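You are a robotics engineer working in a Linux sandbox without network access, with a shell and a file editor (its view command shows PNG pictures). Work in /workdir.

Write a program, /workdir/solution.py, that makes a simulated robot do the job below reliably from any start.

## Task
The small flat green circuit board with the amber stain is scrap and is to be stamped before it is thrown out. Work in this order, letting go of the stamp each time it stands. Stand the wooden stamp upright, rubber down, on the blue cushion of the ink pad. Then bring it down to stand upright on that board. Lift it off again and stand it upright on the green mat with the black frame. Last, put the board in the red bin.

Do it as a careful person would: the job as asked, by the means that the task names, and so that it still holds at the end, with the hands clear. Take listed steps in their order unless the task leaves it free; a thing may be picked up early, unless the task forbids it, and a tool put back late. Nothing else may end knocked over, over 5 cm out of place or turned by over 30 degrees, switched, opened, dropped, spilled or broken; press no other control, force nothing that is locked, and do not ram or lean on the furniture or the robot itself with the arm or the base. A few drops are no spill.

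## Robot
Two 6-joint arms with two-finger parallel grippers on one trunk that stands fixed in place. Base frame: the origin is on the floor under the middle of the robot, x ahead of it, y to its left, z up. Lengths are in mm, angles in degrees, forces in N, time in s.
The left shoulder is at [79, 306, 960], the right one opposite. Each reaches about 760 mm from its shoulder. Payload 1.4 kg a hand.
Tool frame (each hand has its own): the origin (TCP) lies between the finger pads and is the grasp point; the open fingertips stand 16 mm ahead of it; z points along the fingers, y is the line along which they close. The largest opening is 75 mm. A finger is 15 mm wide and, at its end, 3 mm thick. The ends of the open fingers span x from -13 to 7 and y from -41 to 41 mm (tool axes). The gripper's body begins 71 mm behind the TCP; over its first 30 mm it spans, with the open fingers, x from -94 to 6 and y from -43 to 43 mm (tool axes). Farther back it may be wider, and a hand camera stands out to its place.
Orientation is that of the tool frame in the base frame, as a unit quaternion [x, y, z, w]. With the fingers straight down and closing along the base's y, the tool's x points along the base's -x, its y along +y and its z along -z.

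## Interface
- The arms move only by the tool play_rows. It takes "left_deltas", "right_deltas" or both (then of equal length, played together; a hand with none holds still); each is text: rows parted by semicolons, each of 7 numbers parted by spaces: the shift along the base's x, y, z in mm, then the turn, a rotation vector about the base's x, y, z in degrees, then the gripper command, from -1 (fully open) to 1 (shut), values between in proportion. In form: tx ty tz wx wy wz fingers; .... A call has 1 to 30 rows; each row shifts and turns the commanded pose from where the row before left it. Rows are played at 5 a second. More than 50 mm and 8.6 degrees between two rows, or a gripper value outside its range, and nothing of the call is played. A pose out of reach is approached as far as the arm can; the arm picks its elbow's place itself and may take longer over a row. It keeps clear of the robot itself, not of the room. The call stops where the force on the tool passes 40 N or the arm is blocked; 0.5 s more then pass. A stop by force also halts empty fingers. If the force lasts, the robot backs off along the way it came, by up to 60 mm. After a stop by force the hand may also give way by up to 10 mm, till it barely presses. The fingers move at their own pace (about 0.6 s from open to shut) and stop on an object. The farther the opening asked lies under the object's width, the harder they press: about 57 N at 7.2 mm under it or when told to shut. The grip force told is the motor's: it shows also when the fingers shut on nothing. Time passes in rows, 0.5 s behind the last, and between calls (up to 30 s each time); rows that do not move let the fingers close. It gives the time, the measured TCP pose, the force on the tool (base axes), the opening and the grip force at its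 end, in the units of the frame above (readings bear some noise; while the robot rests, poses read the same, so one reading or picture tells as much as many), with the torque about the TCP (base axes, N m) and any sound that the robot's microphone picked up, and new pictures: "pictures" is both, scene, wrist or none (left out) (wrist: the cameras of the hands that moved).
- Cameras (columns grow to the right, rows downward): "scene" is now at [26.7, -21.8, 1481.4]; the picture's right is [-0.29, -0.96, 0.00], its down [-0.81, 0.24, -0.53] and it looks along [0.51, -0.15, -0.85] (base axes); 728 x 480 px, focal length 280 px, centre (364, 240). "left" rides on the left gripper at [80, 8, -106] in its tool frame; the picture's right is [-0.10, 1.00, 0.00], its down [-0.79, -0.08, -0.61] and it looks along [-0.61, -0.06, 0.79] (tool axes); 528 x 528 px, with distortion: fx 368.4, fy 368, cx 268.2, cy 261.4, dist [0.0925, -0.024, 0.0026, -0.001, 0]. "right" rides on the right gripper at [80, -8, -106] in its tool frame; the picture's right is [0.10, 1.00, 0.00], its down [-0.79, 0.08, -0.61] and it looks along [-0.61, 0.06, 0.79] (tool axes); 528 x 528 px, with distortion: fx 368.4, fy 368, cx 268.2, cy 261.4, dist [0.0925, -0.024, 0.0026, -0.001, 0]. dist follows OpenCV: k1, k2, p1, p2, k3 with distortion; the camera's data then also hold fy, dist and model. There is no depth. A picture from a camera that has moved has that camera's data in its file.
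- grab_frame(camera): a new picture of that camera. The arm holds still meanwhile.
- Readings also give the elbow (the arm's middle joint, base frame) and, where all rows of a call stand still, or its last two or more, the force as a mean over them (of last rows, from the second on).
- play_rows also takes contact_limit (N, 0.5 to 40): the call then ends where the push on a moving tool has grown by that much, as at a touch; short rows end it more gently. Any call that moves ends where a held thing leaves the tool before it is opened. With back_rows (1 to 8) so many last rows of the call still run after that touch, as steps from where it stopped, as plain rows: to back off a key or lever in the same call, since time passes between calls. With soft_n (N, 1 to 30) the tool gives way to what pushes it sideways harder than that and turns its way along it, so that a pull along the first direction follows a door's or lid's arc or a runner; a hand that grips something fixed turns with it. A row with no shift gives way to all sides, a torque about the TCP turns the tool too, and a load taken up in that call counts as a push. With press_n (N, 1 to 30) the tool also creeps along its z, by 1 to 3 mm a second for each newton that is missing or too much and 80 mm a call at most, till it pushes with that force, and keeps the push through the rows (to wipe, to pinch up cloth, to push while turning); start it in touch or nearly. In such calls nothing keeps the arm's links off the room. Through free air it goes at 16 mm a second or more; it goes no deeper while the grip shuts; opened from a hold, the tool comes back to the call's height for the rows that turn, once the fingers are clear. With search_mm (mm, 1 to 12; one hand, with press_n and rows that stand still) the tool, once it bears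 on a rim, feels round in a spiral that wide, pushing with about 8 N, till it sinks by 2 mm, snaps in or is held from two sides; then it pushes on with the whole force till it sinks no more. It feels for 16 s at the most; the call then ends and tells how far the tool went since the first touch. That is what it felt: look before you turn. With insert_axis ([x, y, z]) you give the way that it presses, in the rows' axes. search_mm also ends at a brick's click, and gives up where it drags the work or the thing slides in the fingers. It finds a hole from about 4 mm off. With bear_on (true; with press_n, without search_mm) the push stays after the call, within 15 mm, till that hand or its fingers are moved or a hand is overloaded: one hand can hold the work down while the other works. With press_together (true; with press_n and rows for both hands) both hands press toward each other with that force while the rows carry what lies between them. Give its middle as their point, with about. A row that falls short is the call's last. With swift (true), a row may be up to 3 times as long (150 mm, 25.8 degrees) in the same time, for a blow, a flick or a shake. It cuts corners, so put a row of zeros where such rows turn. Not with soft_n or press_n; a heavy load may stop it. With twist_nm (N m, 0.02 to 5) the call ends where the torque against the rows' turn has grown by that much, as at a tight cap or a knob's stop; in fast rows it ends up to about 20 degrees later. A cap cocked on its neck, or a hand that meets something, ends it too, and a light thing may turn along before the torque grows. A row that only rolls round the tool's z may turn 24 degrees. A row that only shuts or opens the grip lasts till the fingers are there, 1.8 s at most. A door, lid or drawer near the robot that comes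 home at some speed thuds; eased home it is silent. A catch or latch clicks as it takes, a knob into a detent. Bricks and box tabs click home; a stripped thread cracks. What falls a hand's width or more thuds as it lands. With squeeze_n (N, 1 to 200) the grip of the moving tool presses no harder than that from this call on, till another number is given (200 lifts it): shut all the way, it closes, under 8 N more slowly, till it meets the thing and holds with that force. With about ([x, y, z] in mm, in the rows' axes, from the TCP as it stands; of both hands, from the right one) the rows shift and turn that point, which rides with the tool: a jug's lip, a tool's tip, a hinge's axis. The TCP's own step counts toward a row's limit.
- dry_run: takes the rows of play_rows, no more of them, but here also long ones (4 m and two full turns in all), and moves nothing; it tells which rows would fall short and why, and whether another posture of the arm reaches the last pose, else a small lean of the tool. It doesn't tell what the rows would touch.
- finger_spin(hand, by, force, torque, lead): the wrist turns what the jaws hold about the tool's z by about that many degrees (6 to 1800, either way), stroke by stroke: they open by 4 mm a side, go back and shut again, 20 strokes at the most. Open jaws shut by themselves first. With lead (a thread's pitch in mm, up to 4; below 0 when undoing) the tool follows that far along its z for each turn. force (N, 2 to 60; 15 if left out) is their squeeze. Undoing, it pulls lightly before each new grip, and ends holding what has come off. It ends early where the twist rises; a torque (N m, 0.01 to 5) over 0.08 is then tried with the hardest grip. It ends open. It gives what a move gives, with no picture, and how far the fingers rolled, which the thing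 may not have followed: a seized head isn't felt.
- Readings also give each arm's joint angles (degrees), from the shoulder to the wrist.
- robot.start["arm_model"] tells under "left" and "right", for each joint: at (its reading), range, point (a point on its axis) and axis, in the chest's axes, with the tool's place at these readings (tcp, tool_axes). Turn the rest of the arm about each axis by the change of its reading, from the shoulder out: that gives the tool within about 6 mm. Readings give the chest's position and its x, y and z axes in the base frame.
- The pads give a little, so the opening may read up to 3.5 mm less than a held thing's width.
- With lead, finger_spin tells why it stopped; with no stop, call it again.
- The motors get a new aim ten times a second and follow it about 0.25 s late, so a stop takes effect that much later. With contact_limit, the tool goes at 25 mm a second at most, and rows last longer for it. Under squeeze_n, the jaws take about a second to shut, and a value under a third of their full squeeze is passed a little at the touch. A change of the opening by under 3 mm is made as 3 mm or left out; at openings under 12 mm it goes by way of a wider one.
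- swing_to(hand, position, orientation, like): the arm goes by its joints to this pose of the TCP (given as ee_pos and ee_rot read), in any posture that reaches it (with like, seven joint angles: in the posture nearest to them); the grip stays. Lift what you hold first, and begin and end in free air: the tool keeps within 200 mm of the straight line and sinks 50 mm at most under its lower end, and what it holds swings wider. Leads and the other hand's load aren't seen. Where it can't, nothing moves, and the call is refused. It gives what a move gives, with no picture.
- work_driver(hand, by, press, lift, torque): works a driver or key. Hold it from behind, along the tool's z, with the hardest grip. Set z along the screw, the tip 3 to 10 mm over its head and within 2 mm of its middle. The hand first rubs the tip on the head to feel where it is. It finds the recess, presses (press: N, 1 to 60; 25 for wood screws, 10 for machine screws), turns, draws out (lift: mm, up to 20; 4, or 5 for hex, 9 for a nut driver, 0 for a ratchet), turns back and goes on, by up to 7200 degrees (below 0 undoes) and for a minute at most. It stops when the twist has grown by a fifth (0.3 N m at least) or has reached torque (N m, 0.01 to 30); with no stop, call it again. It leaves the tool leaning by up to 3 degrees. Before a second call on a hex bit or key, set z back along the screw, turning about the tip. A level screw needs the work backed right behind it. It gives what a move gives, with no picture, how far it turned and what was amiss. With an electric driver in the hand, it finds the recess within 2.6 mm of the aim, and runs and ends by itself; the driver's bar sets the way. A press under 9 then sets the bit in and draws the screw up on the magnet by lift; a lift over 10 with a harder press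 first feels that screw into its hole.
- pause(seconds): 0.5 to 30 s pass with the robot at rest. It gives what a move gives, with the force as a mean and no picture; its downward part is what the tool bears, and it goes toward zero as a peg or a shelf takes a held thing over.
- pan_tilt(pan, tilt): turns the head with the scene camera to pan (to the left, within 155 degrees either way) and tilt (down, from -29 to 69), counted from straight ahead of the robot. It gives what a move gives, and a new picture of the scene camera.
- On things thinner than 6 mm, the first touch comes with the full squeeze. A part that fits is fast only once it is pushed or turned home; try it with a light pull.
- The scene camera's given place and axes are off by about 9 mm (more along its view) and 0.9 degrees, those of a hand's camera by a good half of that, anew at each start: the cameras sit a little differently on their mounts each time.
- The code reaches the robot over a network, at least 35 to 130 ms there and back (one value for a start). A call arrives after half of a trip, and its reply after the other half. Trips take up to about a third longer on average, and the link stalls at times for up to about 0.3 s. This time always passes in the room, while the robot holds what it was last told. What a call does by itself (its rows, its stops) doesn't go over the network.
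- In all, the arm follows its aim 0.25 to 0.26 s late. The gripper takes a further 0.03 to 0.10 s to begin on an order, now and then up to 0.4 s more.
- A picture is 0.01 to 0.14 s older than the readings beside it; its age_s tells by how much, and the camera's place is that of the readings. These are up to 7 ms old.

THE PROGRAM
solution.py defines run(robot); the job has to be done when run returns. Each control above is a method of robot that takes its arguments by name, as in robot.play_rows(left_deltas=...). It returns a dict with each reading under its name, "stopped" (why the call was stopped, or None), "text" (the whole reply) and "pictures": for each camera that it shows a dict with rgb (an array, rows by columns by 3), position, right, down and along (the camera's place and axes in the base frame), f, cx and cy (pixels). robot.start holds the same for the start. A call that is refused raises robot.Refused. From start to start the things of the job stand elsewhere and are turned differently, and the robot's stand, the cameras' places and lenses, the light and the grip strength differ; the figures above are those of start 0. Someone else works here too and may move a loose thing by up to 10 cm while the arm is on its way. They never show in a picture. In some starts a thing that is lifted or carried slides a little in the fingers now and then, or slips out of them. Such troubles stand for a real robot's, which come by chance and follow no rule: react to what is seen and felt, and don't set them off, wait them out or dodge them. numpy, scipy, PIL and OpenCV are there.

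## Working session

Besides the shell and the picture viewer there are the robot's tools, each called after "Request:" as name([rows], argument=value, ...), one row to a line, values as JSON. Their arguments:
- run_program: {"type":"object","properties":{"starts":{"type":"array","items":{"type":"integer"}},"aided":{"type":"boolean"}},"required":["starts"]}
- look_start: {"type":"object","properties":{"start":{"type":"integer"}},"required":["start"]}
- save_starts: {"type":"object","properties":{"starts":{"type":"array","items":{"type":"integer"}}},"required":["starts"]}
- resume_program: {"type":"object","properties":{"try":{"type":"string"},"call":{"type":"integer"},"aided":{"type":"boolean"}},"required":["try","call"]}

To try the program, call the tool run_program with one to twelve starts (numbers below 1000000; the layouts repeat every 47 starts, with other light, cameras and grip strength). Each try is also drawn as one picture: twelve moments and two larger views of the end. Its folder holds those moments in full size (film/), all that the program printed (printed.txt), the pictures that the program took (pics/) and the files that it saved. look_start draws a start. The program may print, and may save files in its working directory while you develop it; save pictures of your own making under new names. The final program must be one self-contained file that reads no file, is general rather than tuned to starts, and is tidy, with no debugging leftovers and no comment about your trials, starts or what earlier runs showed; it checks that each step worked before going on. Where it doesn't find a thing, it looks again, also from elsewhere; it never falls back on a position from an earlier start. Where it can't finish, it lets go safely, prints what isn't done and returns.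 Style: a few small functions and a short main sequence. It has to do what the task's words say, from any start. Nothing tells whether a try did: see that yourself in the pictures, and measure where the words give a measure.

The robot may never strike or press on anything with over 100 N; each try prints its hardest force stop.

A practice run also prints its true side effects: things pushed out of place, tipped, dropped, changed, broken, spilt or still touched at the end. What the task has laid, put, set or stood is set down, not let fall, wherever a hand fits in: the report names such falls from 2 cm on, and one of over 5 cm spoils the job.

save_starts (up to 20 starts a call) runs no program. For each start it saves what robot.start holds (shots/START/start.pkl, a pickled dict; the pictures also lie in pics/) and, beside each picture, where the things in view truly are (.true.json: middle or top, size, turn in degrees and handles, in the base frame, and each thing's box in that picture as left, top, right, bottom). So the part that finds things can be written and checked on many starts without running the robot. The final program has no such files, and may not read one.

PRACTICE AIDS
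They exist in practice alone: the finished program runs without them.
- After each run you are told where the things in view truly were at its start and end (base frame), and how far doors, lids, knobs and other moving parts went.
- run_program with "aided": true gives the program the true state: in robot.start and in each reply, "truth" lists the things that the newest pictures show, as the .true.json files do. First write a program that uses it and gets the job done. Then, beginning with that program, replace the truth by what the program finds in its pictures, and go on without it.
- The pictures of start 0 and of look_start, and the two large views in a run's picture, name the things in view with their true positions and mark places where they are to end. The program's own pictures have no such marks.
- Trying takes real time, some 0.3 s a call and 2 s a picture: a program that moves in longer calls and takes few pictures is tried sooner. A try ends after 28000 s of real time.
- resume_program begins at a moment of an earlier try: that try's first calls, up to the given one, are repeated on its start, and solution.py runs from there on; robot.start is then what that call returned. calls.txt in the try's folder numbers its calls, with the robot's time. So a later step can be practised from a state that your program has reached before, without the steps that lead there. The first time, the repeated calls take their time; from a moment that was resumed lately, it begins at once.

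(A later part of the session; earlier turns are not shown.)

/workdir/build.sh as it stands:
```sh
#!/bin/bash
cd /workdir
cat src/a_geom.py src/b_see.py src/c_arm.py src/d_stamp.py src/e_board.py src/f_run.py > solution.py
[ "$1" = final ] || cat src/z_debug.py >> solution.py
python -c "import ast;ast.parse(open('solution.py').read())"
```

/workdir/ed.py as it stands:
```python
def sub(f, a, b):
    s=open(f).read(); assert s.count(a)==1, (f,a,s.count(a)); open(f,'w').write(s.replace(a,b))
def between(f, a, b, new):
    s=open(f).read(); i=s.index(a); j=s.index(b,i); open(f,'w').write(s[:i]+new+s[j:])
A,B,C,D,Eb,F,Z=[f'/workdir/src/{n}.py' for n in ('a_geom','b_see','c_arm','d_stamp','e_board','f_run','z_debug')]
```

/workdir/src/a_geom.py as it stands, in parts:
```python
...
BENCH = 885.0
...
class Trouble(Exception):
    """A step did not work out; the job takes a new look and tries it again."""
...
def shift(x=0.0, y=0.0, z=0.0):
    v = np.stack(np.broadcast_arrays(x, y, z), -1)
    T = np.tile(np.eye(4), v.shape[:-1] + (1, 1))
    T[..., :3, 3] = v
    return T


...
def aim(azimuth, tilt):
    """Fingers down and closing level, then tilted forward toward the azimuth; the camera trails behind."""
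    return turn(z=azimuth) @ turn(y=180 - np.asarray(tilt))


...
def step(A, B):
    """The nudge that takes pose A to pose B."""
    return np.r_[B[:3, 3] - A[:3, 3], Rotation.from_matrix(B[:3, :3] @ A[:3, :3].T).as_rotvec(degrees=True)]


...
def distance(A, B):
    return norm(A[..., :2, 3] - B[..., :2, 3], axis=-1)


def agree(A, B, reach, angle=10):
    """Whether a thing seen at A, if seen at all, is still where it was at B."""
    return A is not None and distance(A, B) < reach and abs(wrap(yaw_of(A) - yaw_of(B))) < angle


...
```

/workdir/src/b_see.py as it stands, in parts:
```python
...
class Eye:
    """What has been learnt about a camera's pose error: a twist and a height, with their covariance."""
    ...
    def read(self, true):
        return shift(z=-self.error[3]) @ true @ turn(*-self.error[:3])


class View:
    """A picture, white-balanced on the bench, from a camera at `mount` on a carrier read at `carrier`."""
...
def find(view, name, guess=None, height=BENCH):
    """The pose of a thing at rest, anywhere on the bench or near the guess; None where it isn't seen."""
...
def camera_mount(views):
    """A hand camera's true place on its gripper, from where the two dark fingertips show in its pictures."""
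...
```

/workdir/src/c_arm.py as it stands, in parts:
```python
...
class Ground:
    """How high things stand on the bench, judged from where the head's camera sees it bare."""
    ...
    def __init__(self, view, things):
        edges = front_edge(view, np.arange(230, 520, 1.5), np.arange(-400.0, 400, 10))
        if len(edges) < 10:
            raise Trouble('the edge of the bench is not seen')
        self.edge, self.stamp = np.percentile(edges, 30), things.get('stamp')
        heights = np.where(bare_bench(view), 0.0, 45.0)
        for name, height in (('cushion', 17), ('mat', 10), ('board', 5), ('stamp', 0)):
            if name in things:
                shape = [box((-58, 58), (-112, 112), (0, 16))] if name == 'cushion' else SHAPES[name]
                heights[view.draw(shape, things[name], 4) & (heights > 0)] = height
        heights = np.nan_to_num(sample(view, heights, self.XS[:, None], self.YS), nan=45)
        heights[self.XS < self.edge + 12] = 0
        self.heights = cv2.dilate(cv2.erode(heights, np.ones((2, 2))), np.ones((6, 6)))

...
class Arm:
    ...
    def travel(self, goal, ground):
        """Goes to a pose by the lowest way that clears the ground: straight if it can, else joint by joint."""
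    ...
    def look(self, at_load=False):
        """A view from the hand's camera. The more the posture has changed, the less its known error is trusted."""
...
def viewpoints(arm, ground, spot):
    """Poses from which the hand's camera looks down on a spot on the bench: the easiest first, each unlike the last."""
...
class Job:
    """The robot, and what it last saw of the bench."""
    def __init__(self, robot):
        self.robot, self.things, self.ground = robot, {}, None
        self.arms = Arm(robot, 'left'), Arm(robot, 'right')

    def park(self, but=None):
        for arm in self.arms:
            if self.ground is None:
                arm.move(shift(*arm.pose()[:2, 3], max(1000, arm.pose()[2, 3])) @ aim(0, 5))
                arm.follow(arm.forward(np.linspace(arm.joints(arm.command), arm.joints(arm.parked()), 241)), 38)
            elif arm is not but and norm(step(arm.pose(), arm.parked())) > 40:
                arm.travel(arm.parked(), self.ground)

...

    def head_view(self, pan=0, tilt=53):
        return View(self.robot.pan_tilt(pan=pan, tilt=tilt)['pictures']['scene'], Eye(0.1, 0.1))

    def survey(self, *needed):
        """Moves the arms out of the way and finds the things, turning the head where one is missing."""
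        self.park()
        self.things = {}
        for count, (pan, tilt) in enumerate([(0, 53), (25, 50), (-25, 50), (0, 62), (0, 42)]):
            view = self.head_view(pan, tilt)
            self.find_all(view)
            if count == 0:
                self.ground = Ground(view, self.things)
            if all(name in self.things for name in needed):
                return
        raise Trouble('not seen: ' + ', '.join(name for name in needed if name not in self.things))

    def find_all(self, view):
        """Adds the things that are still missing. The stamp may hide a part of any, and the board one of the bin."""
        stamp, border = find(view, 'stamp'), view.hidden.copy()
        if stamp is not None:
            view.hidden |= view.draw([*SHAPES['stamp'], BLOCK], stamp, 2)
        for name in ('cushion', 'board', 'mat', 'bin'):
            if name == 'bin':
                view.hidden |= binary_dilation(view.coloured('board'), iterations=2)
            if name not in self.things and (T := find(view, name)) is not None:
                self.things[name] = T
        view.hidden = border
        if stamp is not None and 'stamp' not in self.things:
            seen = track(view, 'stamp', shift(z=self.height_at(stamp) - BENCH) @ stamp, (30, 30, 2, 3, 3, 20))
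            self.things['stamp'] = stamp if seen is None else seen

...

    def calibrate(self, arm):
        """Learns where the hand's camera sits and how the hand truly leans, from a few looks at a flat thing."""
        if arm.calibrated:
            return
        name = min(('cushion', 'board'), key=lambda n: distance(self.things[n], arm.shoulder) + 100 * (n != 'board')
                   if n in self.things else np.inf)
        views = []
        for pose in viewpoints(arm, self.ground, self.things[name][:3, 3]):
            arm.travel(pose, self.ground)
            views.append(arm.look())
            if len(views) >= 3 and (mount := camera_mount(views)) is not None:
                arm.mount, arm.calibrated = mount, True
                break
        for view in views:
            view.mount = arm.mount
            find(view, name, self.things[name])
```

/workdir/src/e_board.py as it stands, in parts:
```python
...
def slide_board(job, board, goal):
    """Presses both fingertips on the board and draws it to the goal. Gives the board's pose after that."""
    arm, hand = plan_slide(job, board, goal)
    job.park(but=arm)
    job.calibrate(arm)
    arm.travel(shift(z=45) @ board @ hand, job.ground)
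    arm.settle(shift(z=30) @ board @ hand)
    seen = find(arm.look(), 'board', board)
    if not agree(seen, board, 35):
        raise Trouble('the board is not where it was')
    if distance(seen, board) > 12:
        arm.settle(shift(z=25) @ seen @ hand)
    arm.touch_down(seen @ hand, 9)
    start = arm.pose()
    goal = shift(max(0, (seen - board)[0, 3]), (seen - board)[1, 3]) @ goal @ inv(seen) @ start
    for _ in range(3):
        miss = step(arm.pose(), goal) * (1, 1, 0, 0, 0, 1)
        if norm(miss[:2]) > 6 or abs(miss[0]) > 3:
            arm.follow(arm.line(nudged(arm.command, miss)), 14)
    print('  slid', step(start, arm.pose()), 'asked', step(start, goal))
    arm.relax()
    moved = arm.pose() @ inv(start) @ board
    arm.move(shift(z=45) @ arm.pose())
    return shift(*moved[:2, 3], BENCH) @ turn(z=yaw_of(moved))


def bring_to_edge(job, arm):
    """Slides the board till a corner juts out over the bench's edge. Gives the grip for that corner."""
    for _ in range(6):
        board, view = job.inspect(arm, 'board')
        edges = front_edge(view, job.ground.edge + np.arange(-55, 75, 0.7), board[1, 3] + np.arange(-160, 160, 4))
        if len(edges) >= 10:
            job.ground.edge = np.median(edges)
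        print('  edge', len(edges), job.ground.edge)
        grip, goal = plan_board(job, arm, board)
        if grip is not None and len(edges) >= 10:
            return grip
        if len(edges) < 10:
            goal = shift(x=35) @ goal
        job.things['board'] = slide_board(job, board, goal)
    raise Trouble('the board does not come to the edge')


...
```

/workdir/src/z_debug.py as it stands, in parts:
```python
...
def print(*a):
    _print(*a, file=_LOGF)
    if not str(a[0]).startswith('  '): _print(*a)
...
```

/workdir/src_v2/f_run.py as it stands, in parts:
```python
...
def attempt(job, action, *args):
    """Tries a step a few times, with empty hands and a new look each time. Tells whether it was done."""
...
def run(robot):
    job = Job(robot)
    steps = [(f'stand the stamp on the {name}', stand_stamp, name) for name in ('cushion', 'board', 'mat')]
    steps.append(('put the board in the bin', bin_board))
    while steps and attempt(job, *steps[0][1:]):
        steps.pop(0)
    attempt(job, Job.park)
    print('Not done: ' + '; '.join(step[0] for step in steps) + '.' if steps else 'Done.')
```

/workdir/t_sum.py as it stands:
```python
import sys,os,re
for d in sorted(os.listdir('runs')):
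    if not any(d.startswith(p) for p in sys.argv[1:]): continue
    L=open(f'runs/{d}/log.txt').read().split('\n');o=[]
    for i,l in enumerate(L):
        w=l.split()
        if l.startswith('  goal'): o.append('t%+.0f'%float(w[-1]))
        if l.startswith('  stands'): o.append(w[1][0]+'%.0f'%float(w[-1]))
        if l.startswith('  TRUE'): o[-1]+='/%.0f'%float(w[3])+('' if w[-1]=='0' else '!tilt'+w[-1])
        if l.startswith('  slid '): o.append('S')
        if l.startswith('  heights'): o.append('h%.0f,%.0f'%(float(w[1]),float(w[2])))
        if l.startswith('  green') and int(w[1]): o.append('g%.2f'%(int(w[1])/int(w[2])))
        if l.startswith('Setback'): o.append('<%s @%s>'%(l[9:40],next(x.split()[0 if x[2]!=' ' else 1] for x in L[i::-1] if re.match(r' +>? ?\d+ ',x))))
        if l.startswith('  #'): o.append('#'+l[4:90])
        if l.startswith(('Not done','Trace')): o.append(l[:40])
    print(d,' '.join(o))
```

```bash
cd /workdir; python - <<'E'
from ed import *
sub(C,"self.robot, self.things, self.ground = robot, {}, None\n","self.robot, self.things, self.ground, self.head_offset = robot, {}, None, np.zeros(3)\n")
between(C,"    def head_view","    def find_all",'''    def head_view(self, pan=0, tilt=53):
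        picture = self.robot.pan_tilt(pan=pan, tilt=tilt)['pictures']['scene']
        return View({**picture, 'position': picture['position'] + self.head_offset}, Eye(0.1, 0.1))

    def views(self):
        """Views of the bench: from the head, turned this way and that, and then from the hands, held high."""
        for pan, tilt in ((0, 53), (25, 50), (-25, 50), (0, 62), (0, 42)):
            yield self.head_view(pan, tilt)
        for arm, y in product(self.arms, (450, 120)):
            self.park(but=arm)
            arm.travel(shift(self.ground.edge + 90, y * arm.side, BENCH + 170) @ aim(0, 10), self.ground)
            yield arm.look()

    def survey(self, *needed):
        """Moves the arms out of the way and finds the things, looking from elsewhere while one is missing."""
        self.park()
        self.things = {}
        for count, view in enumerate(self.views()):
            self.find_all(view)
            if count == 0:
                self.ground = Ground(view, self.things)
            self.ground.stamp = self.things.get('stamp')
            if all(name in self.things for name in needed):
                return self.park()
        raise Trouble('not seen: ' + ', '.join(name for name in needed if name not in self.things))

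''')
sub(C,"self.edge, self.stamp = np.percentile(edges, 30), things.get('stamp')","self.edge, self.stamp = np.percentile(edges, 30), None")
s=open(C).read();i=s.index("    def calibrate")
s=s[:i]+'''    def calibrate(self, arm):
        """Learns where the hand's camera sits and how the hand truly leans, from a few looks at a flat thing.

        Gives that thing's name and the poses at which it was seen.
        """
        name = min(('cushion', 'board'), key=lambda n: distance(self.things[n], arm.shoulder) + 100 * (n != 'board')
                   if n in self.things else np.inf)
        views = []
        for pose in viewpoints(arm, self.ground, self.things[name][:3, 3]):
            arm.travel(pose, self.ground)
            views.append(arm.look())
            if len(views) >= 3 and (mount := camera_mount(views)) is not None:
                arm.mount, arm.calibrated = mount, True
                break
        for view in views:
            view.mount = arm.mount
        return name, [T for view in views if (T := find(view, name, self.things[name])) is not None]

    def align(self):
        """Corrects the place of the head's camera, so that it shows things where the left hand's camera does."""
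        self.survey('cushion', 'board')
        before, (name, seen) = self.things, self.calibrate(self.arms[0])
        self.survey(name)
        if not seen or not agree(self.things[name], before[name], 12):
            raise Trouble(f'the {name} is not where it was')
        self.head_offset[:2] += np.median(seen - before[name], 0)[:2, 3]
        print('  offset', self.head_offset)


'''
open(C,'w').write(s)
sub(D,"    job.calibrate(arm)\n","    if not arm.calibrated:\n        job.calibrate(arm)\n")
sub(Eb,"    job.calibrate(arm)\n    arm.travel(shift(z=45)","    arm.travel(shift(z=45)")
sub(Eb,"    job.calibrate(arm)\n    job.inspect","    if not arm.calibrated:\n        job.calibrate(arm)\n    job.inspect")
sub(Eb,"""    for _ in range(3):
        miss = step(arm.pose(), goal)""","""    for _ in range(6):
        miss = step(arm.pose(), goal)""")
sub(F,"    while steps and","    attempt(job, Job.align)\n    while steps and")
E
./build.sh
```

```text
(no output)
```

Request:
run_program(starts=[13,14,15,16,18,19,20,21,22,23], aided=true)

```text
start 13: the program ran to its end; ended at 328 s after 184 calls; force stops 0; side effects: none; picture: runs/019_start13/film.png
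truly, at the start (base frame, mm): rubber stamp middle [550.0, 251.0, 924.0], turned 93.0 degrees; ink pad top [500.0, 1.0, 899.0], turned 16.0 degrees; freshly soldered board middle [525.0, -162.0, 887.0], turned -76.0 degrees; cleaning jig middle [690.0, -100.0, 889.0], turned -90.0 degrees; red reject bin top [507.0, -406.0, 888.0], turned -78.0 degrees; red reject bin middle [507.0, -407.0, 907.0], turned -78.0 degrees; route card middle [620.0, 350.0, 886.0], turned -90.0 degrees; hexagon socket middle [655.0, -431.0, 916.0], turned to 0.0 degrees (shut 0.0, open 360.0); grey screw dish middle [660.0, -330.0, 892.0], turned -90.0 degrees; driver spindle middle [655.0, -455.0, 916.0], slid to -0.0 (shut 0.0, open 8.0); ink pad middle [490.0, 36.0, 893.0], turned 16.0 degrees; amber standoff driver middle [673.0, -570.0, 913.0], turned -180.0 degrees; antistatic brush middle [640.0, 88.0, 902.0], turned -80.0 degrees
truly, at the end (base frame, mm): rubber stamp middle [693.0, -96.0, 927.0], turned -88.0 degrees; ink pad top [500.0, 1.0, 899.0], turned 16.0 degrees; freshly soldered board middle [515.0, -397.0, 923.0], turned -79.0 degrees; cleaning jig middle [690.0, -100.0, 889.0], turned -90.0 degrees; red reject bin middle [518.0, -408.0, 907.0], turned -79.0 degrees
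truly, parts that move: hexagon socket turns from 0 (shut) to 360 (open) degrees: 0 at the start, 0 to 0 on the way, 0 at the end; driver spindle slides from 0 (shut) to 8 (open) mm: -0 at the start, -0 to -0 on the way, -0 at the end; feed rate dial turns from -45 (shut) to 45 (open) degrees: -45 at the start, -45 to -45 on the way, -45 at the end; conveyor main switch turns from -45 (shut) to 45 (open) degrees: 45 at the start, 45 to 45 on the way, 45 at the end; green send button slides from 0 (shut) to 4 (open) mm: -0 at the start, -0 to -0 on the way, -0 at the end; red stop button slides from 0 (shut) to 4 (open) mm: -0 at the start, -0 to -0 on the way, -0 at the end; blue return button slides from 0 (shut) to 4 (open) mm: -0 at the start, -0 to -0 on the way, -0 at the end; bowl feeder switch turns from -12 (shut) to 12 (open) degrees: -12 at the start, -12 to -12 on the way, -12 at the end
Done.
end t 328.1 calls 184 cpu 50

start 14: the program ran to its end; ended at 916 s after 604 calls; force stops 0; side effects: none; picture: runs/019_start14/film.png
truly, at the start (base frame, mm): rubber stamp middle [550.0, 256.0, 924.0], turned 97.0 degrees; ink pad top [369.0, 123.0, 899.0], turned -4.0 degrees; freshly soldered board middle [398.0, 8.0, 887.0], turned -177.0 degrees; cleaning jig middle [690.0, -100.0, 889.0], turned -90.0 degrees; red reject bin top [418.0, -198.0, 888.0], turned -21.0 degrees; red reject bin middle [419.0, -199.0, 907.0], turned -21.0 degrees; ink pad middle [371.0, 159.0, 893.0], turned -4.0 degrees; route card middle [620.0, 350.0, 886.0], turned -90.0 degrees; hexagon socket middle [655.0, -431.0, 916.0], turned to 0.0 degrees (shut 0.0, open 360.0); grey screw dish middle [660.0, -330.0, 892.0], turned -90.0 degrees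; driver spindle middle [655.0, -455.0, 916.0], slid to -0.0 (shut 0.0, open 8.0); antistatic brush middle [640.0, 220.0, 902.0], turned -80.0 degrees; amber standoff driver middle [673.0, -570.0, 913.0], turned -180.0 degrees
truly, at the end (base frame, mm): rubber stamp middle [689.0, -100.0, 927.0], turned 2.0 degrees; ink pad top [369.0, 123.0, 899.0], turned -3.0 degrees; freshly soldered board middle [388.0, 15.0, 887.0], turned -177.0 degrees; cleaning jig middle [690.0, -100.0, 889.0], turned -90.0 degrees; red reject bin top [418.0, -198.0, 888.0], turned -21.0 degrees
truly, parts that move: hexagon socket turns from 0 (shut) to 360 (open) degrees: 0 at the start, 0 to 0 on the way, 0 at the end; driver spindle slides from 0 (shut) to 8 (open) mm: -0 at the start, -0 to -0 on the way, -0 at the end; conveyor main switch turns from -45 (shut) to 45 (open) degrees: 45 at the start, 45 to 45 on the way, 45 at the end; green send button slides from 0 (shut) to 4 (open) mm: -0 at the start, -0 to -0 on the way, -0 at the end; bowl feeder switch turns from -12 (shut) to 12 (open) degrees: -12 at the start, -12 to -12 on the way, -12 at the end; red stop button slides from 0 (shut) to 4 (open) mm: -0 at the start, -0 to -0 on the way, -0 at the end; feed rate dial turns from -45 (shut) to 45 (open) degrees: -45 at the start, -45 to -45 on the way, -45 at the end; blue return button slides from 0 (shut) to 4 (open) mm: -0 at the start, -0 to -0 on the way, -0 at the end
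Setback: the board does not come to the edge.
Setback: the board does not come to the edge.
Setback: the board does not come to the edge.
Setback: the board does not come to the edge.
Setback: the board does not come to the edge.
Not done: put the board in the bin.
end t 916.2 calls 604 cpu 121

start 15: the program ran to its end; ended at 319 s after 182 calls; force stops 0; side effects: none; picture: runs/019_start15/film.png
truly, at the start (base frame, mm): rubber stamp middle [523.0, 330.0, 924.0], turned -33.0 degrees; ink pad top [413.0, 171.0, 899.0], turned -88.0 degrees; freshly soldered board middle [491.0, -92.0, 887.0], turned 0.0 degrees; cleaning jig middle [690.0, -100.0, 889.0], turned -90.0 degrees; red reject bin top [428.0, -295.0, 888.0], turned -135.0 degrees; ink pad middle [449.0, 172.0, 893.0], turned -88.0 degrees; red reject bin middle [427.0, -296.0, 907.0], turned -135.0 degrees; route card middle [620.0, 350.0, 886.0], turned -90.0 degrees; antistatic brush middle [640.0, 209.0, 902.0], turned -80.0 degrees; driver spindle middle [655.0, -455.0, 916.0], slid to -0.0 (shut 0.0, open 8.0); hexagon socket middle [655.0, -431.0, 916.0], turned to 0.0 degrees (shut 0.0, open 360.0); steel screw middle [636.0, -345.0, 891.0], turned -41.0 degrees; steel screw middle [637.0, -309.0, 891.0], turned -53.0 degrees
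truly, at the end (base frame, mm): rubber stamp middle [698.0, -93.0, 927.0], turned 180.0 degrees; ink pad top [413.0, 171.0, 899.0], turned -88.0 degrees; freshly soldered board middle [440.0, -296.0, 924.0], turned 44.0 degrees; cleaning jig middle [690.0, -100.0, 889.0], turned -90.0 degrees; red reject bin middle [444.0, -297.0, 907.0], turned -136.0 degrees
truly, parts that move: driver spindle slides from 0 (shut) to 8 (open) mm: -0 at the start, -0 to -0 on the way, -0 at the end; hexagon socket turns from 0 (shut) to 360 (open) degrees: 0 at the start, 0 to 0 on the way, 0 at the end; conveyor main switch turns from -45 (shut) to 45 (open) degrees: 45 at the start, 45 to 45 on the way, 45 at the end; red stop button slides from 0 (shut) to 4 (open) mm: -0 at the start, -0 to -0 on the way, -0 at the end; blue return button slides from 0 (shut) to 4 (open) mm: -0 at the start, -0 to -0 on the way, -0 at the end; green send button slides from 0 (shut) to 4 (open) mm: -0 at the start, -0 to -0 on the way, -0 at the end; bowl feeder switch turns from -12 (shut) to 12 (open) degrees: -12 at the start, -12 to -12 on the way, -12 at the end; feed rate dial turns from -45 (shut) to 45 (open) degrees: -45 at the start, -45 to -45 on the way, -45 at the end
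Done.
end t 318.6 calls 182 cpu 54

start 16: the program ran to its end; ended at 318 s after 180 calls; force stops 0; side effects: none; picture: runs/019_start16/film.png
truly, at the start (base frame, mm): rubber stamp middle [489.0, 159.0, 924.0], turned 149.0 degrees; ink pad top [538.0, 75.0, 899.0], turned 180.0 degrees; freshly soldered board middle [392.0, -53.0, 887.0], turned -97.0 degrees; cleaning jig middle [690.0, -150.0, 889.0], turned -90.0 degrees; red reject bin middle [492.0, -477.0, 907.0], turned 59.0 degrees; ink pad middle [538.0, 39.0, 893.0], turned 180.0 degrees; route card middle [620.0, 300.0, 886.0], turned -90.0 degrees; grey screw dish middle [660.0, -380.0, 892.0], turned -90.0 degrees; hexagon socket middle [655.0, -481.0, 916.0], turned to 0.0 degrees (shut 0.0, open 360.0); driver spindle middle [655.0, -505.0, 916.0], slid to -0.0 (shut 0.0, open 8.0); antistatic brush middle [640.0, 42.0, 902.0], turned -80.0 degrees; amber standoff driver middle [673.0, -620.0, 913.0], turned -180.0 degrees
truly, at the end (base frame, mm): rubber stamp middle [689.0, -143.0, 927.0], turned 89.0 degrees; ink pad top [538.0, 75.0, 899.0], turned 180.0 degrees; freshly soldered board middle [503.0, -494.0, 924.0], turned -127.0 degrees; cleaning jig middle [690.0, -150.0, 889.0], turned -90.0 degrees; red reject bin top [516.0, -479.0, 888.0], turned 55.0 degrees; red reject bin middle [517.0, -478.0, 907.0], turned 55.0 degrees
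truly, parts that move: hexagon socket turns from 0 (shut) to 360 (open) degrees: 0 at the start, 0 to 0 on the way, 0 at the end; driver spindle slides from 0 (shut) to 8 (open) mm: -0 at the start, -0 to -0 on the way, -0 at the end; conveyor main switch turns from -45 (shut) to 45 (open) degrees: 45 at the start, 45 to 45 on the way, 45 at the end; green send button slides from 0 (shut) to 4 (open) mm: -0 at the start, -0 to -0 on the way, -0 at the end; red stop button slides from 0 (shut) to 4 (open) mm: -0 at the start, -0 to -0 on the way, -0 at the end; bowl feeder switch turns from -12 (shut) to 12 (open) degrees: -12 at the start, -12 to -12 on the way, -12 at the end; blue return button slides from 0 (shut) to 4 (open) mm: -0 at the start, -0 to -0 on the way, -0 at the end; feed rate dial turns from -45 (shut) to 45 (open) degrees: -45 at the start, -45 to -45 on the way, -45 at the end
Done.
end t 318.5 calls 180 cpu 53

start 18: the program ran to its end; ended at 330 s after 189 calls; force stops 0; side effects: none; picture: runs/019_start18/film.png
truly, at the start (base frame, mm): rubber stamp middle [501.0, 381.0, 924.0], turned 108.0 degrees; ink pad top [426.0, 242.0, 899.0], turned 107.0 degrees; freshly soldered board middle [392.0, -9.0, 887.0], turned 80.0 degrees; cleaning jig middle [690.0, -100.0, 889.0], turned -90.0 degrees; red reject bin top [495.0, -326.0, 888.0], turned -66.0 degrees; ink pad middle [391.0, 232.0, 893.0], turned 107.0 degrees; red reject bin middle [496.0, -327.0, 907.0], turned -66.0 degrees; route card middle [620.0, 350.0, 886.0], turned -90.0 degrees; hexagon socket middle [655.0, -431.0, 916.0], turned to 0.0 degrees (shut 0.0, open 360.0); grey screw dish middle [660.0, -330.0, 892.0], turned -90.0 degrees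; driver spindle middle [655.0, -455.0, 916.0], slid to -0.0 (shut 0.0, open 8.0); antistatic brush middle [640.0, 221.0, 902.0], turned -80.0 degrees; amber standoff driver middle [673.0, -570.0, 913.0], turned -180.0 degrees
truly, at the end (base frame, mm): rubber stamp middle [693.0, -99.0, 927.0], turned 89.0 degrees; ink pad top [426.0, 242.0, 899.0], turned 107.0 degrees; freshly soldered board middle [516.0, -322.0, 923.0], turned 116.0 degrees; cleaning jig middle [690.0, -100.0, 889.0], turned -90.0 degrees; ink pad middle [391.0, 232.0, 893.0], turned 107.0 degrees; red reject bin middle [522.0, -331.0, 907.0], turned -65.0 degrees
truly, parts that move: hexagon socket turns from 0 (shut) to 360 (open) degrees: 0 at the start, 0 to 0 on the way, 0 at the end; driver spindle slides from 0 (shut) to 8 (open) mm: -0 at the start, -0 to -0 on the way, -0 at the end; blue return button slides from 0 (shut) to 4 (open) mm: -0 at the start, -0 to -0 on the way, -0 at the end; conveyor main switch turns from -45 (shut) to 45 (open) degrees: 45 at the start, 45 to 45 on the way, 45 at the end; red stop button slides from 0 (shut) to 4 (open) mm: -0 at the start, -0 to -0 on the way, -0 at the end; green send button slides from 0 (shut) to 4 (open) mm: -0 at the start, -0 to -0 on the way, -0 at the end; feed rate dial turns from -45 (shut) to 45 (open) degrees: -45 at the start, -45 to -45 on the way, -45 at the end; bowl feeder switch turns from -12 (shut) to 12 (open) degrees: -12 at the start, -12 to -12 on the way, -12 at the end
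Done.
end t 329.6 calls 189 cpu 57

start 19: the program ran to its end; ended at 328 s after 190 calls; force stops 0; side effects: none; picture: runs/019_start19/film.png
truly, at the start (base frame, mm): rubber stamp middle [371.0, 218.0, 924.0], turned -77.0 degrees; ink pad top [420.0, 84.0, 899.0], turned 95.0 degrees; freshly soldered board middle [465.0, -94.0, 887.0], turned 167.0 degrees; cleaning jig middle [690.0, -200.0, 889.0], turned -90.0 degrees; red reject bin top [402.0, -330.0, 888.0], turned 122.0 degrees; red reject bin middle [401.0, -329.0, 907.0], turned 122.0 degrees; ink pad middle [384.0, 81.0, 893.0], turned 95.0 degrees; route card middle [620.0, 250.0, 886.0], turned -90.0 degrees; antistatic brush middle [640.0, 104.0, 902.0], turned -80.0 degrees; hexagon socket middle [655.0, -531.0, 916.0], turned to 0.0 degrees (shut 0.0, open 360.0); driver spindle middle [655.0, -555.0, 916.0], slid to -0.0 (shut 0.0, open 8.0); grey screw dish middle [660.0, -430.0, 892.0], turned -90.0 degrees
truly, at the end (base frame, mm): rubber stamp middle [702.0, -198.0, 927.0], turned -1.0 degrees; ink pad top [420.0, 84.0, 899.0], turned 95.0 degrees; freshly soldered board middle [418.0, -334.0, 924.0], turned 124.0 degrees; cleaning jig middle [690.0, -200.0, 889.0], turned -90.0 degrees; red reject bin middle [423.0, -332.0, 907.0], turned 125.0 degrees
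truly, parts that move: hexagon socket turns from 0 (shut) to 360 (open) degrees: 0 at the start, 0 to 0 on the way, 0 at the end; driver spindle slides from 0 (shut) to 8 (open) mm: -0 at the start, -0 to -0 on the way, -0 at the end; conveyor main switch turns from -45 (shut) to 45 (open) degrees: 45 at the start, 45 to 45 on the way, 45 at the end; green send button slides from 0 (shut) to 4 (open) mm: -0 at the start, -0 to -0 on the way, -0 at the end; bowl feeder switch turns from -12 (shut) to 12 (open) degrees: -12 at the start, -12 to -12 on the way, -12 at the end; red stop button slides from 0 (shut) to 4 (open) mm: -0 at the start, -0 to -0 on the way, -0 at the end; feed rate dial turns from -45 (shut) to 45 (open) degrees: -45 at the start, -45 to -45 on the way, -45 at the end; blue return button slides from 0 (shut) to 4 (open) mm: -0 at the start, -0 to -0 on the way, -0 at the end
Done.
end t 327.6 calls 190 cpu 49

start 20: the program ran to its end; ended at 343 s after 193 calls; force stops 0; side effects: none; picture: runs/019_start20/film.png
truly, at the start (base frame, mm): rubber stamp middle [533.0, 341.0, 924.0], turned 140.0 degrees; ink pad top [427.0, 159.0, 899.0], turned -177.0 degrees; freshly soldered board middle [489.0, -25.0, 887.0], turned 176.0 degrees; cleaning jig middle [690.0, -100.0, 889.0], turned -90.0 degrees; red reject bin top [425.0, -261.0, 888.0], turned -100.0 degrees; red reject bin middle [425.0, -262.0, 907.0], turned -100.0 degrees; ink pad middle [429.0, 123.0, 893.0], turned -177.0 degrees; route card middle [620.0, 350.0, 886.0], turned -90.0 degrees; driver spindle middle [655.0, -455.0, 916.0], slid to -0.0 (shut 0.0, open 8.0); hexagon socket middle [655.0, -431.0, 916.0], turned to 0.0 degrees (shut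 0.0, open 360.0); steel screw middle [636.0, -345.0, 891.0], turned -41.0 degrees
truly, at the end (base frame, mm): rubber stamp middle [697.0, -100.0, 927.0], turned 178.0 degrees; ink pad top [428.0, 161.0, 899.0], turned -177.0 degrees; freshly soldered board middle [434.0, -254.0, 924.0], turned 81.0 degrees; cleaning jig middle [690.0, -100.0, 889.0], turned -90.0 degrees; red reject bin middle [433.0, -266.0, 907.0], turned -99.0 degrees
truly, parts that move: driver spindle slides from 0 (shut) to 8 (open) mm: -0 at the start, -0 to -0 on the way, -0 at the end; hexagon socket turns from 0 (shut) to 360 (open) degrees: 0 at the start, 0 to 0 on the way, 0 at the end; conveyor main switch turns from -45 (shut) to 45 (open) degrees: 45 at the start, 45 to 45 on the way, 45 at the end; blue return button slides from 0 (shut) to 4 (open) mm: -0 at the start, -0 to -0 on the way, -0 at the end; red stop button slides from 0 (shut) to 4 (open) mm: -0 at the start, -0 to -0 on the way, -0 at the end; green send button slides from 0 (shut) to 4 (open) mm: -0 at the start, -0 to -0 on the way, -0 at the end; bowl feeder switch turns from -12 (shut) to 12 (open) degrees: -12 at the start, -12 to -12 on the way, -12 at the end; feed rate dial turns from -45 (shut) to 45 (open) degrees: -45 at the start, -45 to -45 on the way, -45 at the end
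Done.
end t 343.1 calls 193 cpu 58

start 21: the program ran to its end; ended at 328 s after 171 calls; force stops 0; side effects: none; picture: runs/019_start21/film.png
truly, at the start (base frame, mm): rubber stamp middle [501.0, 229.0, 924.0], turned 28.0 degrees; ink pad top [404.0, 69.0, 899.0], turned -72.0 degrees; freshly soldered board middle [424.0, -81.0, 887.0], turned 174.0 degrees; cleaning jig middle [690.0, -100.0, 889.0], turned -90.0 degrees; red reject bin top [468.0, -297.0, 888.0], turned -102.0 degrees; red reject bin middle [468.0, -298.0, 907.0], turned -102.0 degrees; route card middle [620.0, 350.0, 886.0], turned -90.0 degrees; ink pad middle [439.0, 80.0, 893.0], turned -72.0 degrees; hexagon socket middle [655.0, -431.0, 916.0], turned to 0.0 degrees (shut 0.0, open 360.0); grey screw dish middle [660.0, -330.0, 892.0], turned -90.0 degrees; driver spindle middle [655.0, -455.0, 916.0], slid to -0.0 (shut 0.0, open 8.0); antistatic brush middle [580.0, 130.0, 902.0], turned -80.0 degrees; amber standoff driver middle [673.0, -570.0, 913.0], turned -180.0 degrees
truly, at the end (base frame, mm): rubber stamp middle [695.0, -99.0, 927.0], turned -3.0 degrees; ink pad top [408.0, 86.0, 899.0], turned -77.0 degrees; freshly soldered board middle [477.0, -290.0, 923.0], turned 79.0 degrees; cleaning jig middle [690.0, -100.0, 889.0], turned -90.0 degrees; red reject bin top [475.0, -300.0, 888.0], turned -101.0 degrees; red reject bin middle [475.0, -302.0, 907.0], turned -101.0 degrees
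truly, parts that move: hexagon socket turns from 0 (shut) to 360 (open) degrees: 0 at the start, 0 to 0 on the way, 0 at the end; driver spindle slides from 0 (shut) to 8 (open) mm: -0 at the start, -0 to -0 on the way, -0 at the end; conveyor main switch turns from -45 (shut) to 45 (open) degrees: 45 at the start, 45 to 45 on the way, 45 at the end; bowl feeder switch turns from -12 (shut) to 12 (open) degrees: -12 at the start, -12 to -12 on the way, -12 at the end; green send button slides from 0 (shut) to 4 (open) mm: -0 at the start, -0 to -0 on the way, -0 at the end; feed rate dial turns from -45 (shut) to 45 (open) degrees: -45 at the start, -45 to -45 on the way, -45 at the end; red stop button slides from 0 (shut) to 4 (open) mm: -0 at the start, -0 to -0 on the way, -0 at the end; blue return button slides from 0 (shut) to 4 (open) mm: -0 at the start, -0 to -0 on the way, -0 at the end
Done.
end t 327.5 calls 171 cpu 61

start 22: the program ran to its end; ended at 256 s after 145 calls; force stops 0; side effects: none; picture: runs/019_start22/film.png
truly, at the start (base frame, mm): rubber stamp middle [506.0, 328.0, 924.0], turned -35.0 degrees; ink pad top [497.0, 158.0, 899.0], turned 177.0 degrees; freshly soldered board middle [542.0, -75.0, 887.0], turned -74.0 degrees; cleaning jig middle [690.0, -100.0, 889.0], turned -90.0 degrees; red reject bin top [506.0, -295.0, 888.0], turned 53.0 degrees; red reject bin middle [507.0, -294.0, 907.0], turned 53.0 degrees; ink pad middle [495.0, 122.0, 893.0], turned 177.0 degrees; route card middle [620.0, 350.0, 886.0], turned -90.0 degrees; hexagon socket middle [655.0, -431.0, 916.0], turned to 0.0 degrees (shut 0.0, open 360.0); grey screw dish middle [660.0, -330.0, 892.0], turned -90.0 degrees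; driver spindle middle [655.0, -455.0, 916.0], slid to -0.0 (shut 0.0, open 8.0); antistatic brush middle [640.0, 162.0, 902.0], turned -80.0 degrees; amber standoff driver middle [673.0, -570.0, 913.0], turned -180.0 degrees
truly, at the end (base frame, mm): rubber stamp middle [690.0, -89.0, 927.0], turned -117.0 degrees; ink pad top [497.0, 158.0, 899.0], turned 177.0 degrees; freshly soldered board middle [354.0, -75.0, 887.0], turned -64.0 degrees; cleaning jig middle [690.0, -100.0, 889.0], turned -90.0 degrees; red reject bin top [506.0, -295.0, 888.0], turned 53.0 degrees; red reject bin middle [507.0, -294.0, 907.0], turned 53.0 degrees; ink pad middle [495.0, 122.0, 893.0], turned 177.0 degrees; grey screw dish middle [660.0, -330.0, 892.0], turned -90.0 degrees; antistatic brush middle [640.0, 162.0, 902.0], turned -80.0 degrees; steel screw middle [657.0, -345.0, 891.0], turned -17.0 degrees
truly, parts that move: hexagon socket turns from 0 (shut) to 360 (open) degrees: 0 at the start, 0 to 0 on the way, 0 at the end; driver spindle slides from 0 (shut) to 8 (open) mm: -0 at the start, -0 to -0 on the way, -0 at the end; conveyor main switch turns from -45 (shut) to 45 (open) degrees: 45 at the start, 45 to 45 on the way, 45 at the end; bowl feeder switch turns from -12 (shut) to 12 (open) degrees: -12 at the start, -12 to -12 on the way, -12 at the end; green send button slides from 0 (shut) to 4 (open) mm: -0 at the start, -0 to -0 on the way, -0 at the end; feed rate dial turns from -45 (shut) to 45 (open) degrees: -45 at the start, -45 to -45 on the way, -45 at the end; red stop button slides from 0 (shut) to 4 (open) mm: -0 at the start, -0 to -0 on the way, -0 at the end; blue return button slides from 0 (shut) to 4 (open) mm: -0 at the start, -0 to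 -0 on the way, -0 at the end
and attempt(job, *steps[0][1:]):
                    ~~~~~~~^^^^^^^^^^^^^^^^^^^^
  File "solution.py", line 1100, in attempt
    action(job, *args)
    ~~~~~~^^^^^^^^^^^^
  File "solution.py", line 1087, in bin_board
    grip = bring_to_edge(job, arm)
  File "solution.py", line 1020, in bring_to_edge
    goal = shift(x=35) @ goal
           ~~~~~~~~~~~~^~~~~~
ValueError: matmul: Input operand 1 does not have enough dimensions (has 0, gufunc core with signature (n?,k),(k,m?)->(n?,m?) requires 1)

end t 255.8 calls 145 cpu 49

start 23: the program ran to its end; ended at 375 s after 211 calls; force stops 0; side effects: none; picture: runs/019_start23/film.png
truly, at the start (base frame, mm): rubber stamp middle [511.0, 280.0, 924.0], turned 134.0 degrees; ink pad top [367.0, 264.0, 899.0], turned -180.0 degrees; freshly soldered board middle [474.0, 19.0, 887.0], turned -90.0 degrees; cleaning jig middle [690.0, -150.0, 889.0], turned -90.0 degrees; red reject bin top [504.0, -351.0, 888.0], turned -123.0 degrees; ink pad middle [367.0, 228.0, 893.0], turned -180.0 degrees; red reject bin middle [503.0, -352.0, 907.0], turned -123.0 degrees; route card middle [620.0, 300.0, 886.0], turned -90.0 degrees; grey screw dish middle [660.0, -380.0, 892.0], turned -90.0 degrees; hexagon socket middle [655.0, -481.0, 916.0], turned to 0.0 degrees (shut 0.0, open 360.0); driver spindle middle [655.0, -505.0, 916.0], slid to -0.0 (shut 0.0, open 8.0); antistatic brush middle [640.0, 170.0, 902.0], turned -80.0 degrees; amber standoff driver middle [673.0, -620.0, 913.0], turned -180.0 degrees
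truly, at the end (base frame, mm): rubber stamp middle [701.0, -145.0, 927.0], turned 89.0 degrees; ink pad top [367.0, 264.0, 899.0], turned -180.0 degrees; freshly soldered board middle [512.0, -340.0, 924.0], turned -122.0 degrees; cleaning jig middle [690.0, -150.0, 889.0], turned -90.0 degrees; red reject bin top [506.0, -353.0, 888.0], turned -123.0 degrees; red reject bin middle [505.0, -355.0, 907.0], turned -123.0 degrees; ink pad middle [367.0, 228.0, 893.0], turned -180.0 degrees
truly, parts that move: hexagon socket turns from 0 (shut) to 360 (open) degrees: 0 at the start, 0 to 0 on the way, 0 at the end; driver spindle slides from 0 (shut) to 8 (open) mm: -0 at the start, -0 to -0 on the way, -0 at the end; conveyor main switch turns from -45 (shut) to 45 (open) degrees: 45 at the start, 45 to 45 on the way, 45 at the end; blue return button slides from 0 (shut) to 4 (open) mm: -0 at the start, -0 to -0 on the way, -0 at the end; red stop button slides from 0 (shut) to 4 (open) mm: -0 at the start, -0 to -0 on the way, -0 at the end; green send button slides from 0 (shut) to 4 (open) mm: -0 at the start, -0 to -0 on the way, -0 at the end; bowl feeder switch turns from -12 (shut) to 12 (open) degrees: -12 at the start, -12 to -12 on the way, -12 at the end; feed rate dial turns from -45 (shut) to 45 (open) degrees: -45 at the start, -45 to -45 on the way, -45 at the end
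Done.
end t 374.7 calls 211 cpu 55
```

```bash
cd /workdir; python t_sum.py 019
```

```text
019_start13 t+2 c9/10 t-1 b30/32 t-10 m34/33 S S h-2,-4 g0.34
019_start14 t-0 c10/12 t+5 b28/27 t-12 m21/20 S S S S S S <the board does not come to the  @207> S S S S S S <the board does not come to the  @303> S S S S S S <the board does not come to the  @405> S S S S S S <the board does not come to the  @501> S S S S S S <the board does not come to the  @600> Not done: put the board in the bin.
019_start15 t+1 c14/14 t-1 b32/33 t-4 m14/14 S S h-8,-5 g0.54
019_start16 t+1 c14/12 t-2 b30/31 t+3 m34/35 S h6,6 g0.28
019_start18 t+1 c3/11 t+0 b21/27 t-6 m34/33 S S h4,4 g0.45
019_start19 t+0 c15/15 t+1 b28/30 t-0 m6/10 S S h-8,-5 g0.65
019_start20 t-1 c10/12 t-0 b28/29 t-6 m15/14 S S h-4,-4 g0.42
019_start21 t+0 c10/11 t+1 b32/32 t-7 m21/16 S h-4,-2 g0.35
019_start22 t-0 c15/16 t+0 b32/34 t-1 m25/25 S S
019_start23 t+0 c8/10 t+1 b32/31 t-2 m25/25 S S S S h-6,-2 g0.34
```

```bash
cd /workdir; f(){ grep -v '^   [>*]' runs/019_start$1/log.txt | awk '/green/{f=1} f' | grep -v 'head ov' | cut -c1-130 | head -$2; }; f 14 20; awk '/slide plan/{f=1} f{print} /slid /{exit}' runs/019_start14/log.txt | cut -c1-150; f 22 17;  f 23 30 | grep -v find; grep -n 'cushion' runs/019_start21/log.txt | cut -c1-120 | head -20
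```

```text
  green 0 3818 0
  112 find bin hand ov 0.98 [ 421.1 -197.3  885. ] yaw -20 lean 0.0 err [5.4 0.5] 1 true z 885.0 tilt 0 [ 1.  -3.5 -0.3  3.4]
  114 find board hand ov 0.99 [401.7   4.9 884.9] yaw 3 lean 0.0 err [ 3.7 -3.1] 0 true z 885.0 tilt 0 [ 0.6 -2.5 -0.2  2.1]
  edge 7 318.5
  board plan: here 2778.94 there 0.07 0.03 inside 83 goal 34.0 0.0 0.0
  slide plan 1 0.16 0.0 0.0 60.0 20.0
  118 find board hand ov 0.99 [402.    3.9 885. ] yaw 3 lean 0.0 err [ 4.  -4.1] 0 true z 885.0 tilt 0 [ 1.5 -2.  -0.5  1.7]
  slid [-12.3   3.1   0.3   2.9  -3.3  -0.2] asked [-14.2   0.    0.   -0.   -0.   -0. ]
  130 find board hand ov 0.99 [392.3   7.5 885. ] yaw 4 lean 0.0 err [ 3.3 -4.5] 1 true z 885.0 tilt 0 [ 0.9 -2.3 -0.3  2.1]
  edge 6 318.5
  board plan: here 321.89 there 0.07 0.03 inside 74 goal 34.0 0.0 0.0
  slide plan 1 0.16 0.0 0.0 50.0 15.0
  135 find board hand ov 0.99 [392.5   6.7 885. ] yaw 4 lean 0.0 err [ 3.5 -5.3] 1 true z 885.0 tilt 0 [ 1.1 -2.3 -0.3  0.5]
  slid [-2.2  0.8 -0.1  1.6 -1.8 -0.3] asked [-4.8 -0.  -0.   0.   0.   0. ]
  147 find board hand ov 0.99 [392.2   7.6 885. ] yaw 4 lean 0.0 err [ 4.2 -4.4] 1 true z 885.0 tilt 0 [ 0.6 -2.5 -0.1  2. ]
  edge 6 318.5
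  board plan: here 310.72 there 0.07 0.03 inside 74 goal 34.0 0.0 0.0
  slide plan 1 0.16 0.0 0.0 50.0 15.0
  151 find board hand ov 0.99 [392.4   6.9 885. ] yaw 4 lean 0.0 err [ 4.4 -5.1] 1 true z 885.0 tilt 0 [ 1.2 -2.2 -0.2  0.7]
  slid [-2.   1.   0.   0.9 -0.9  0.3] asked [-4.7 -0.   0.  -0.  -0.   0.1]
  slide plan 1 0.16 0.0 0.0 60.0 20.0
   > 115 follow travel slide_board [395.3   1.3 950.3] lag [-5.  -1.3  2.4 -0.3  0.1  0.1] F [-4.8 -2.9 -1.6] w 74.7
   > 116 follow move settle [398.1   4.  938.5] lag [-2.2  1.4  5.6  0.3 -0.6  0. ] F [-0.4  0.4  0.6] w 74.7
   > 117 follow move settle [399.5   2.3 932.1] lag [-2.8  1.1  4.3 -0.  -0.4 -0.1] F [-3.  -1.2  0. ] w 74.7
  118 find board hand ov 0.99 [402.    3.9 885. ] yaw 3 lean 0.0 err [ 4.  -4.1] 0 true z 885.0 tilt 0 [ 1.5 -2.  -0.5  1.7]
   > 119 follow move touch_down [401.2   1.8 913.9] lag [-1.5  1.6  5.7 -0.1 -0.5  0.1] F [0.9 1.4 2.6] w 74.7
   > 120 follow move touch_down [401.1   2.1 907.4] lag [-1.6  1.9  7.2 -0.1 -0.7  0.1] F [-1.2  1.   2.6] w 74.7
   > 121 follow move touch_down [401.3   2.  906. ] lag [-1.4  1.8  9.8  0.2 -0.6  0. ] F [2.7 3.  4.9] w 74.7
   > 122 follow move touch_down [400.9   2.5 905.7] lag [-1.8  2.3 13.5  0.5 -0.6  0. ] F [3.6 2.5 6.4] w 74.7
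   > 123 follow move touch_down [401.    2.4 905.5] lag [-1.7  2.2 17.3  0.5 -0.6  0. ] F [4.3 2.8 8.2] w 74.7
   > 124 follow slide_board bring_to_edge [398.8   3.2 905.8] lag [10.3  2.9 17.6  2.  -2.4 -0. ] F [4.1 1.7 6.1] w 74.4
   > 125 follow slide_board bring_to_edge [391.5   6.6 906. ] lag [14.9  7.1 17.8  2.7 -3.4 -0.4] F [5.4 1.9 5.5] w 74.4
   > 126 follow slide_board bring_to_edge [388.7   5.5 905.8] lag [16.8 10.2 17.6  3.4 -3.9 -0.6] F [5.2 2.2 5.8] w 74.4
  slid [-12.3   3.1   0.3   2.9  -3.3  -0.2] asked [-14.2   0.    0.   -0.   -0.   -0. ]
  green 0 3724 0
  115 find bin hand ov 0.98 [ 510.5 -297.   884.8] yaw 51 lean 0.1 err [ 5.7 -0.3] -2 true z 885.0 tilt 0 [ 0.3  0.9  0.1 -1.2]
  117 find board hand ov 0.98 [546.3 -71.4 884.9] yaw 103 lean 0.1 err [4.3 3.6] -3 true z 885.0 tilt 0 [ 1.1  1.5 -0.6 -3.3]
  edge 0 318.5
  board plan: here 3.86987720348645e+20 there 0.11 0.13 inside 228 goal 30.0 0.0 10.0
  slide plan 1 0.23 0.0 0.0 20.0 30.0
  122 find board hand ov 0.97 [545.2 -70.4 884.9] yaw 103 lean 0.1 err [3.2 4.6] -3 true z 885.0 tilt 0 [ 1.2  1.8 -0.7 -4.7]
  slid [-161.7    0.     0.2    1.1   -1.7   10.1] asked [-161.4   -0.1    0.1   -0.1   -0.1   10.3]
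  131 find board hand ov 0.99 [391.2 -67.6 885. ] yaw 114 lean 0.0 err [3.2 6.4] -2 true z 885.0 tilt 0 [ 0.6  1.1 -0.5 -2. ]
  edge 35 324.2000000000003
  board plan: here 570.69 there 0.1 0.09 inside 67 goal 30.0 0.0 0.0
  slide plan 1 0.11 0.0 0.0 0.0 10.0
  135 find board hand ov 0.99 [391.1 -69.2 885. ] yaw 114 lean 0.0 err [3.1 4.8] -2 true z 885.0 tilt 0 [ 1.3  1.2 -0.4 -0.8]
  slid [-37.6   1.    1.1   1.1  -3.7   0.4] asked [-36.9   0.    0.   -0.   -0.    0.3]
  145 find board hand ov 0.99 [356.7 -68.9 885. ] yaw 114 lean 0.0 err [2.7 6.1] -2 true z 885.0 tilt 0 [ 0.8  1.3 -0.2 -2.7]
  edge 7 324.2000000000003
  board plan: here 0.16 there 0.1 0.14 inside 33 goal 30.0 30.0 0.0
  green 0 3764 0
  edge 0 314.0
  board plan: here 807603972672832.1 there 0.06 0.18 inside 163 goal 34.0 0.0 30.0
  slide plan 1 0.23 0.0 0.0 20.0 30.0
  slid [-94.2  -2.4   0.6  -0.5  -1.7  30.7] asked [-94.1  -1.3  -0.1  -0.   -0.   30.4]
  edge 50 319.7000000000003
  board plan: here 245404.78 there 0.06 0.14 inside 84 goal 30.0 0.0 10.0
  slide plan 1 0.22 0.0 0.0 -10.0 25.0
  slid [-53.5  -1.    0.6   0.1  -1.8  10.3] asked [-52.2  -0.6   0.   -0.    0.   10. ]
  edge 6 319.7000000000003
  board plan: here 6.5 there 0.06 0.23 inside 42 goal 30.0 -60.0 10.0
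  slide plan 1 0.13 0.0 0.0 10.0 15.0
  slid [ 26.8 -59.4   0.4   1.8  -2.9  10.2] asked [ 24.  -60.4   0.   -0.    0.   10.2]
  edge 37 319.1000000000005
  board plan: here 990.84 there 0.06 0.09 inside 71 goal 30.0 0.0 0.0
  slide plan 1 0.13 0.0 0.0 0.0 10.0
  slid [-39.7   0.1   0.4   1.3  -2.6   0.5] asked [-40.1   0.    0.   -0.    0.    0.3]
  edge 15 317.8000000000007
  board plan: here 0.14 there 0.06 0.14 inside 34 goal 30.0 30.0 0.0
13:  13 find cushion hand ov 0.96 [408.1  68.9 884.9] yaw 106 lean 0.0 err [ 4.1 -0.1] -2 true z 0 tilt None [ 1.5 -0.9 
14:  13 find cushion hand ov 0.97 [406.2  69.3 884.6] yaw 106 lean 0.1 err [2.2 0.3] -2 true z 0 tilt None [ 1.2 -0.9 -0
15:  13 find cushion hand ov 0.94 [413.   71.4 885.6] yaw 106 lean 0.2 err [9.  2.4] -2 true z 0 tilt None [ 1.4 -0.3 -0
16:  13 find cushion hand ov 0.96 [400.6  69.6 884.5] yaw 106 lean 0.2 err [-3.4  0.6] -2 true z 0 tilt None [ 1.2 -0.8 
24:  plan cushion left 0.3 tilt 30 -2
44:  36 find cushion hand ov 0.97 [408.7  66.6 885. ] yaw 106 lean 0.0 err [ 4.7 -2.4] -2 true z 0 tilt None [ 0.3 -0.9 
46:  38 track cushion hand ov 0.98 [408.8  68.8 884.3] yaw 107 lean 0.1 err [ 4.8 -0.2] -1 true z 0 tilt None [ 0.3 -0.9
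62:  stands cushion spare 9.7
63:  TRUE cushion spare 11.0 tilt 0
```

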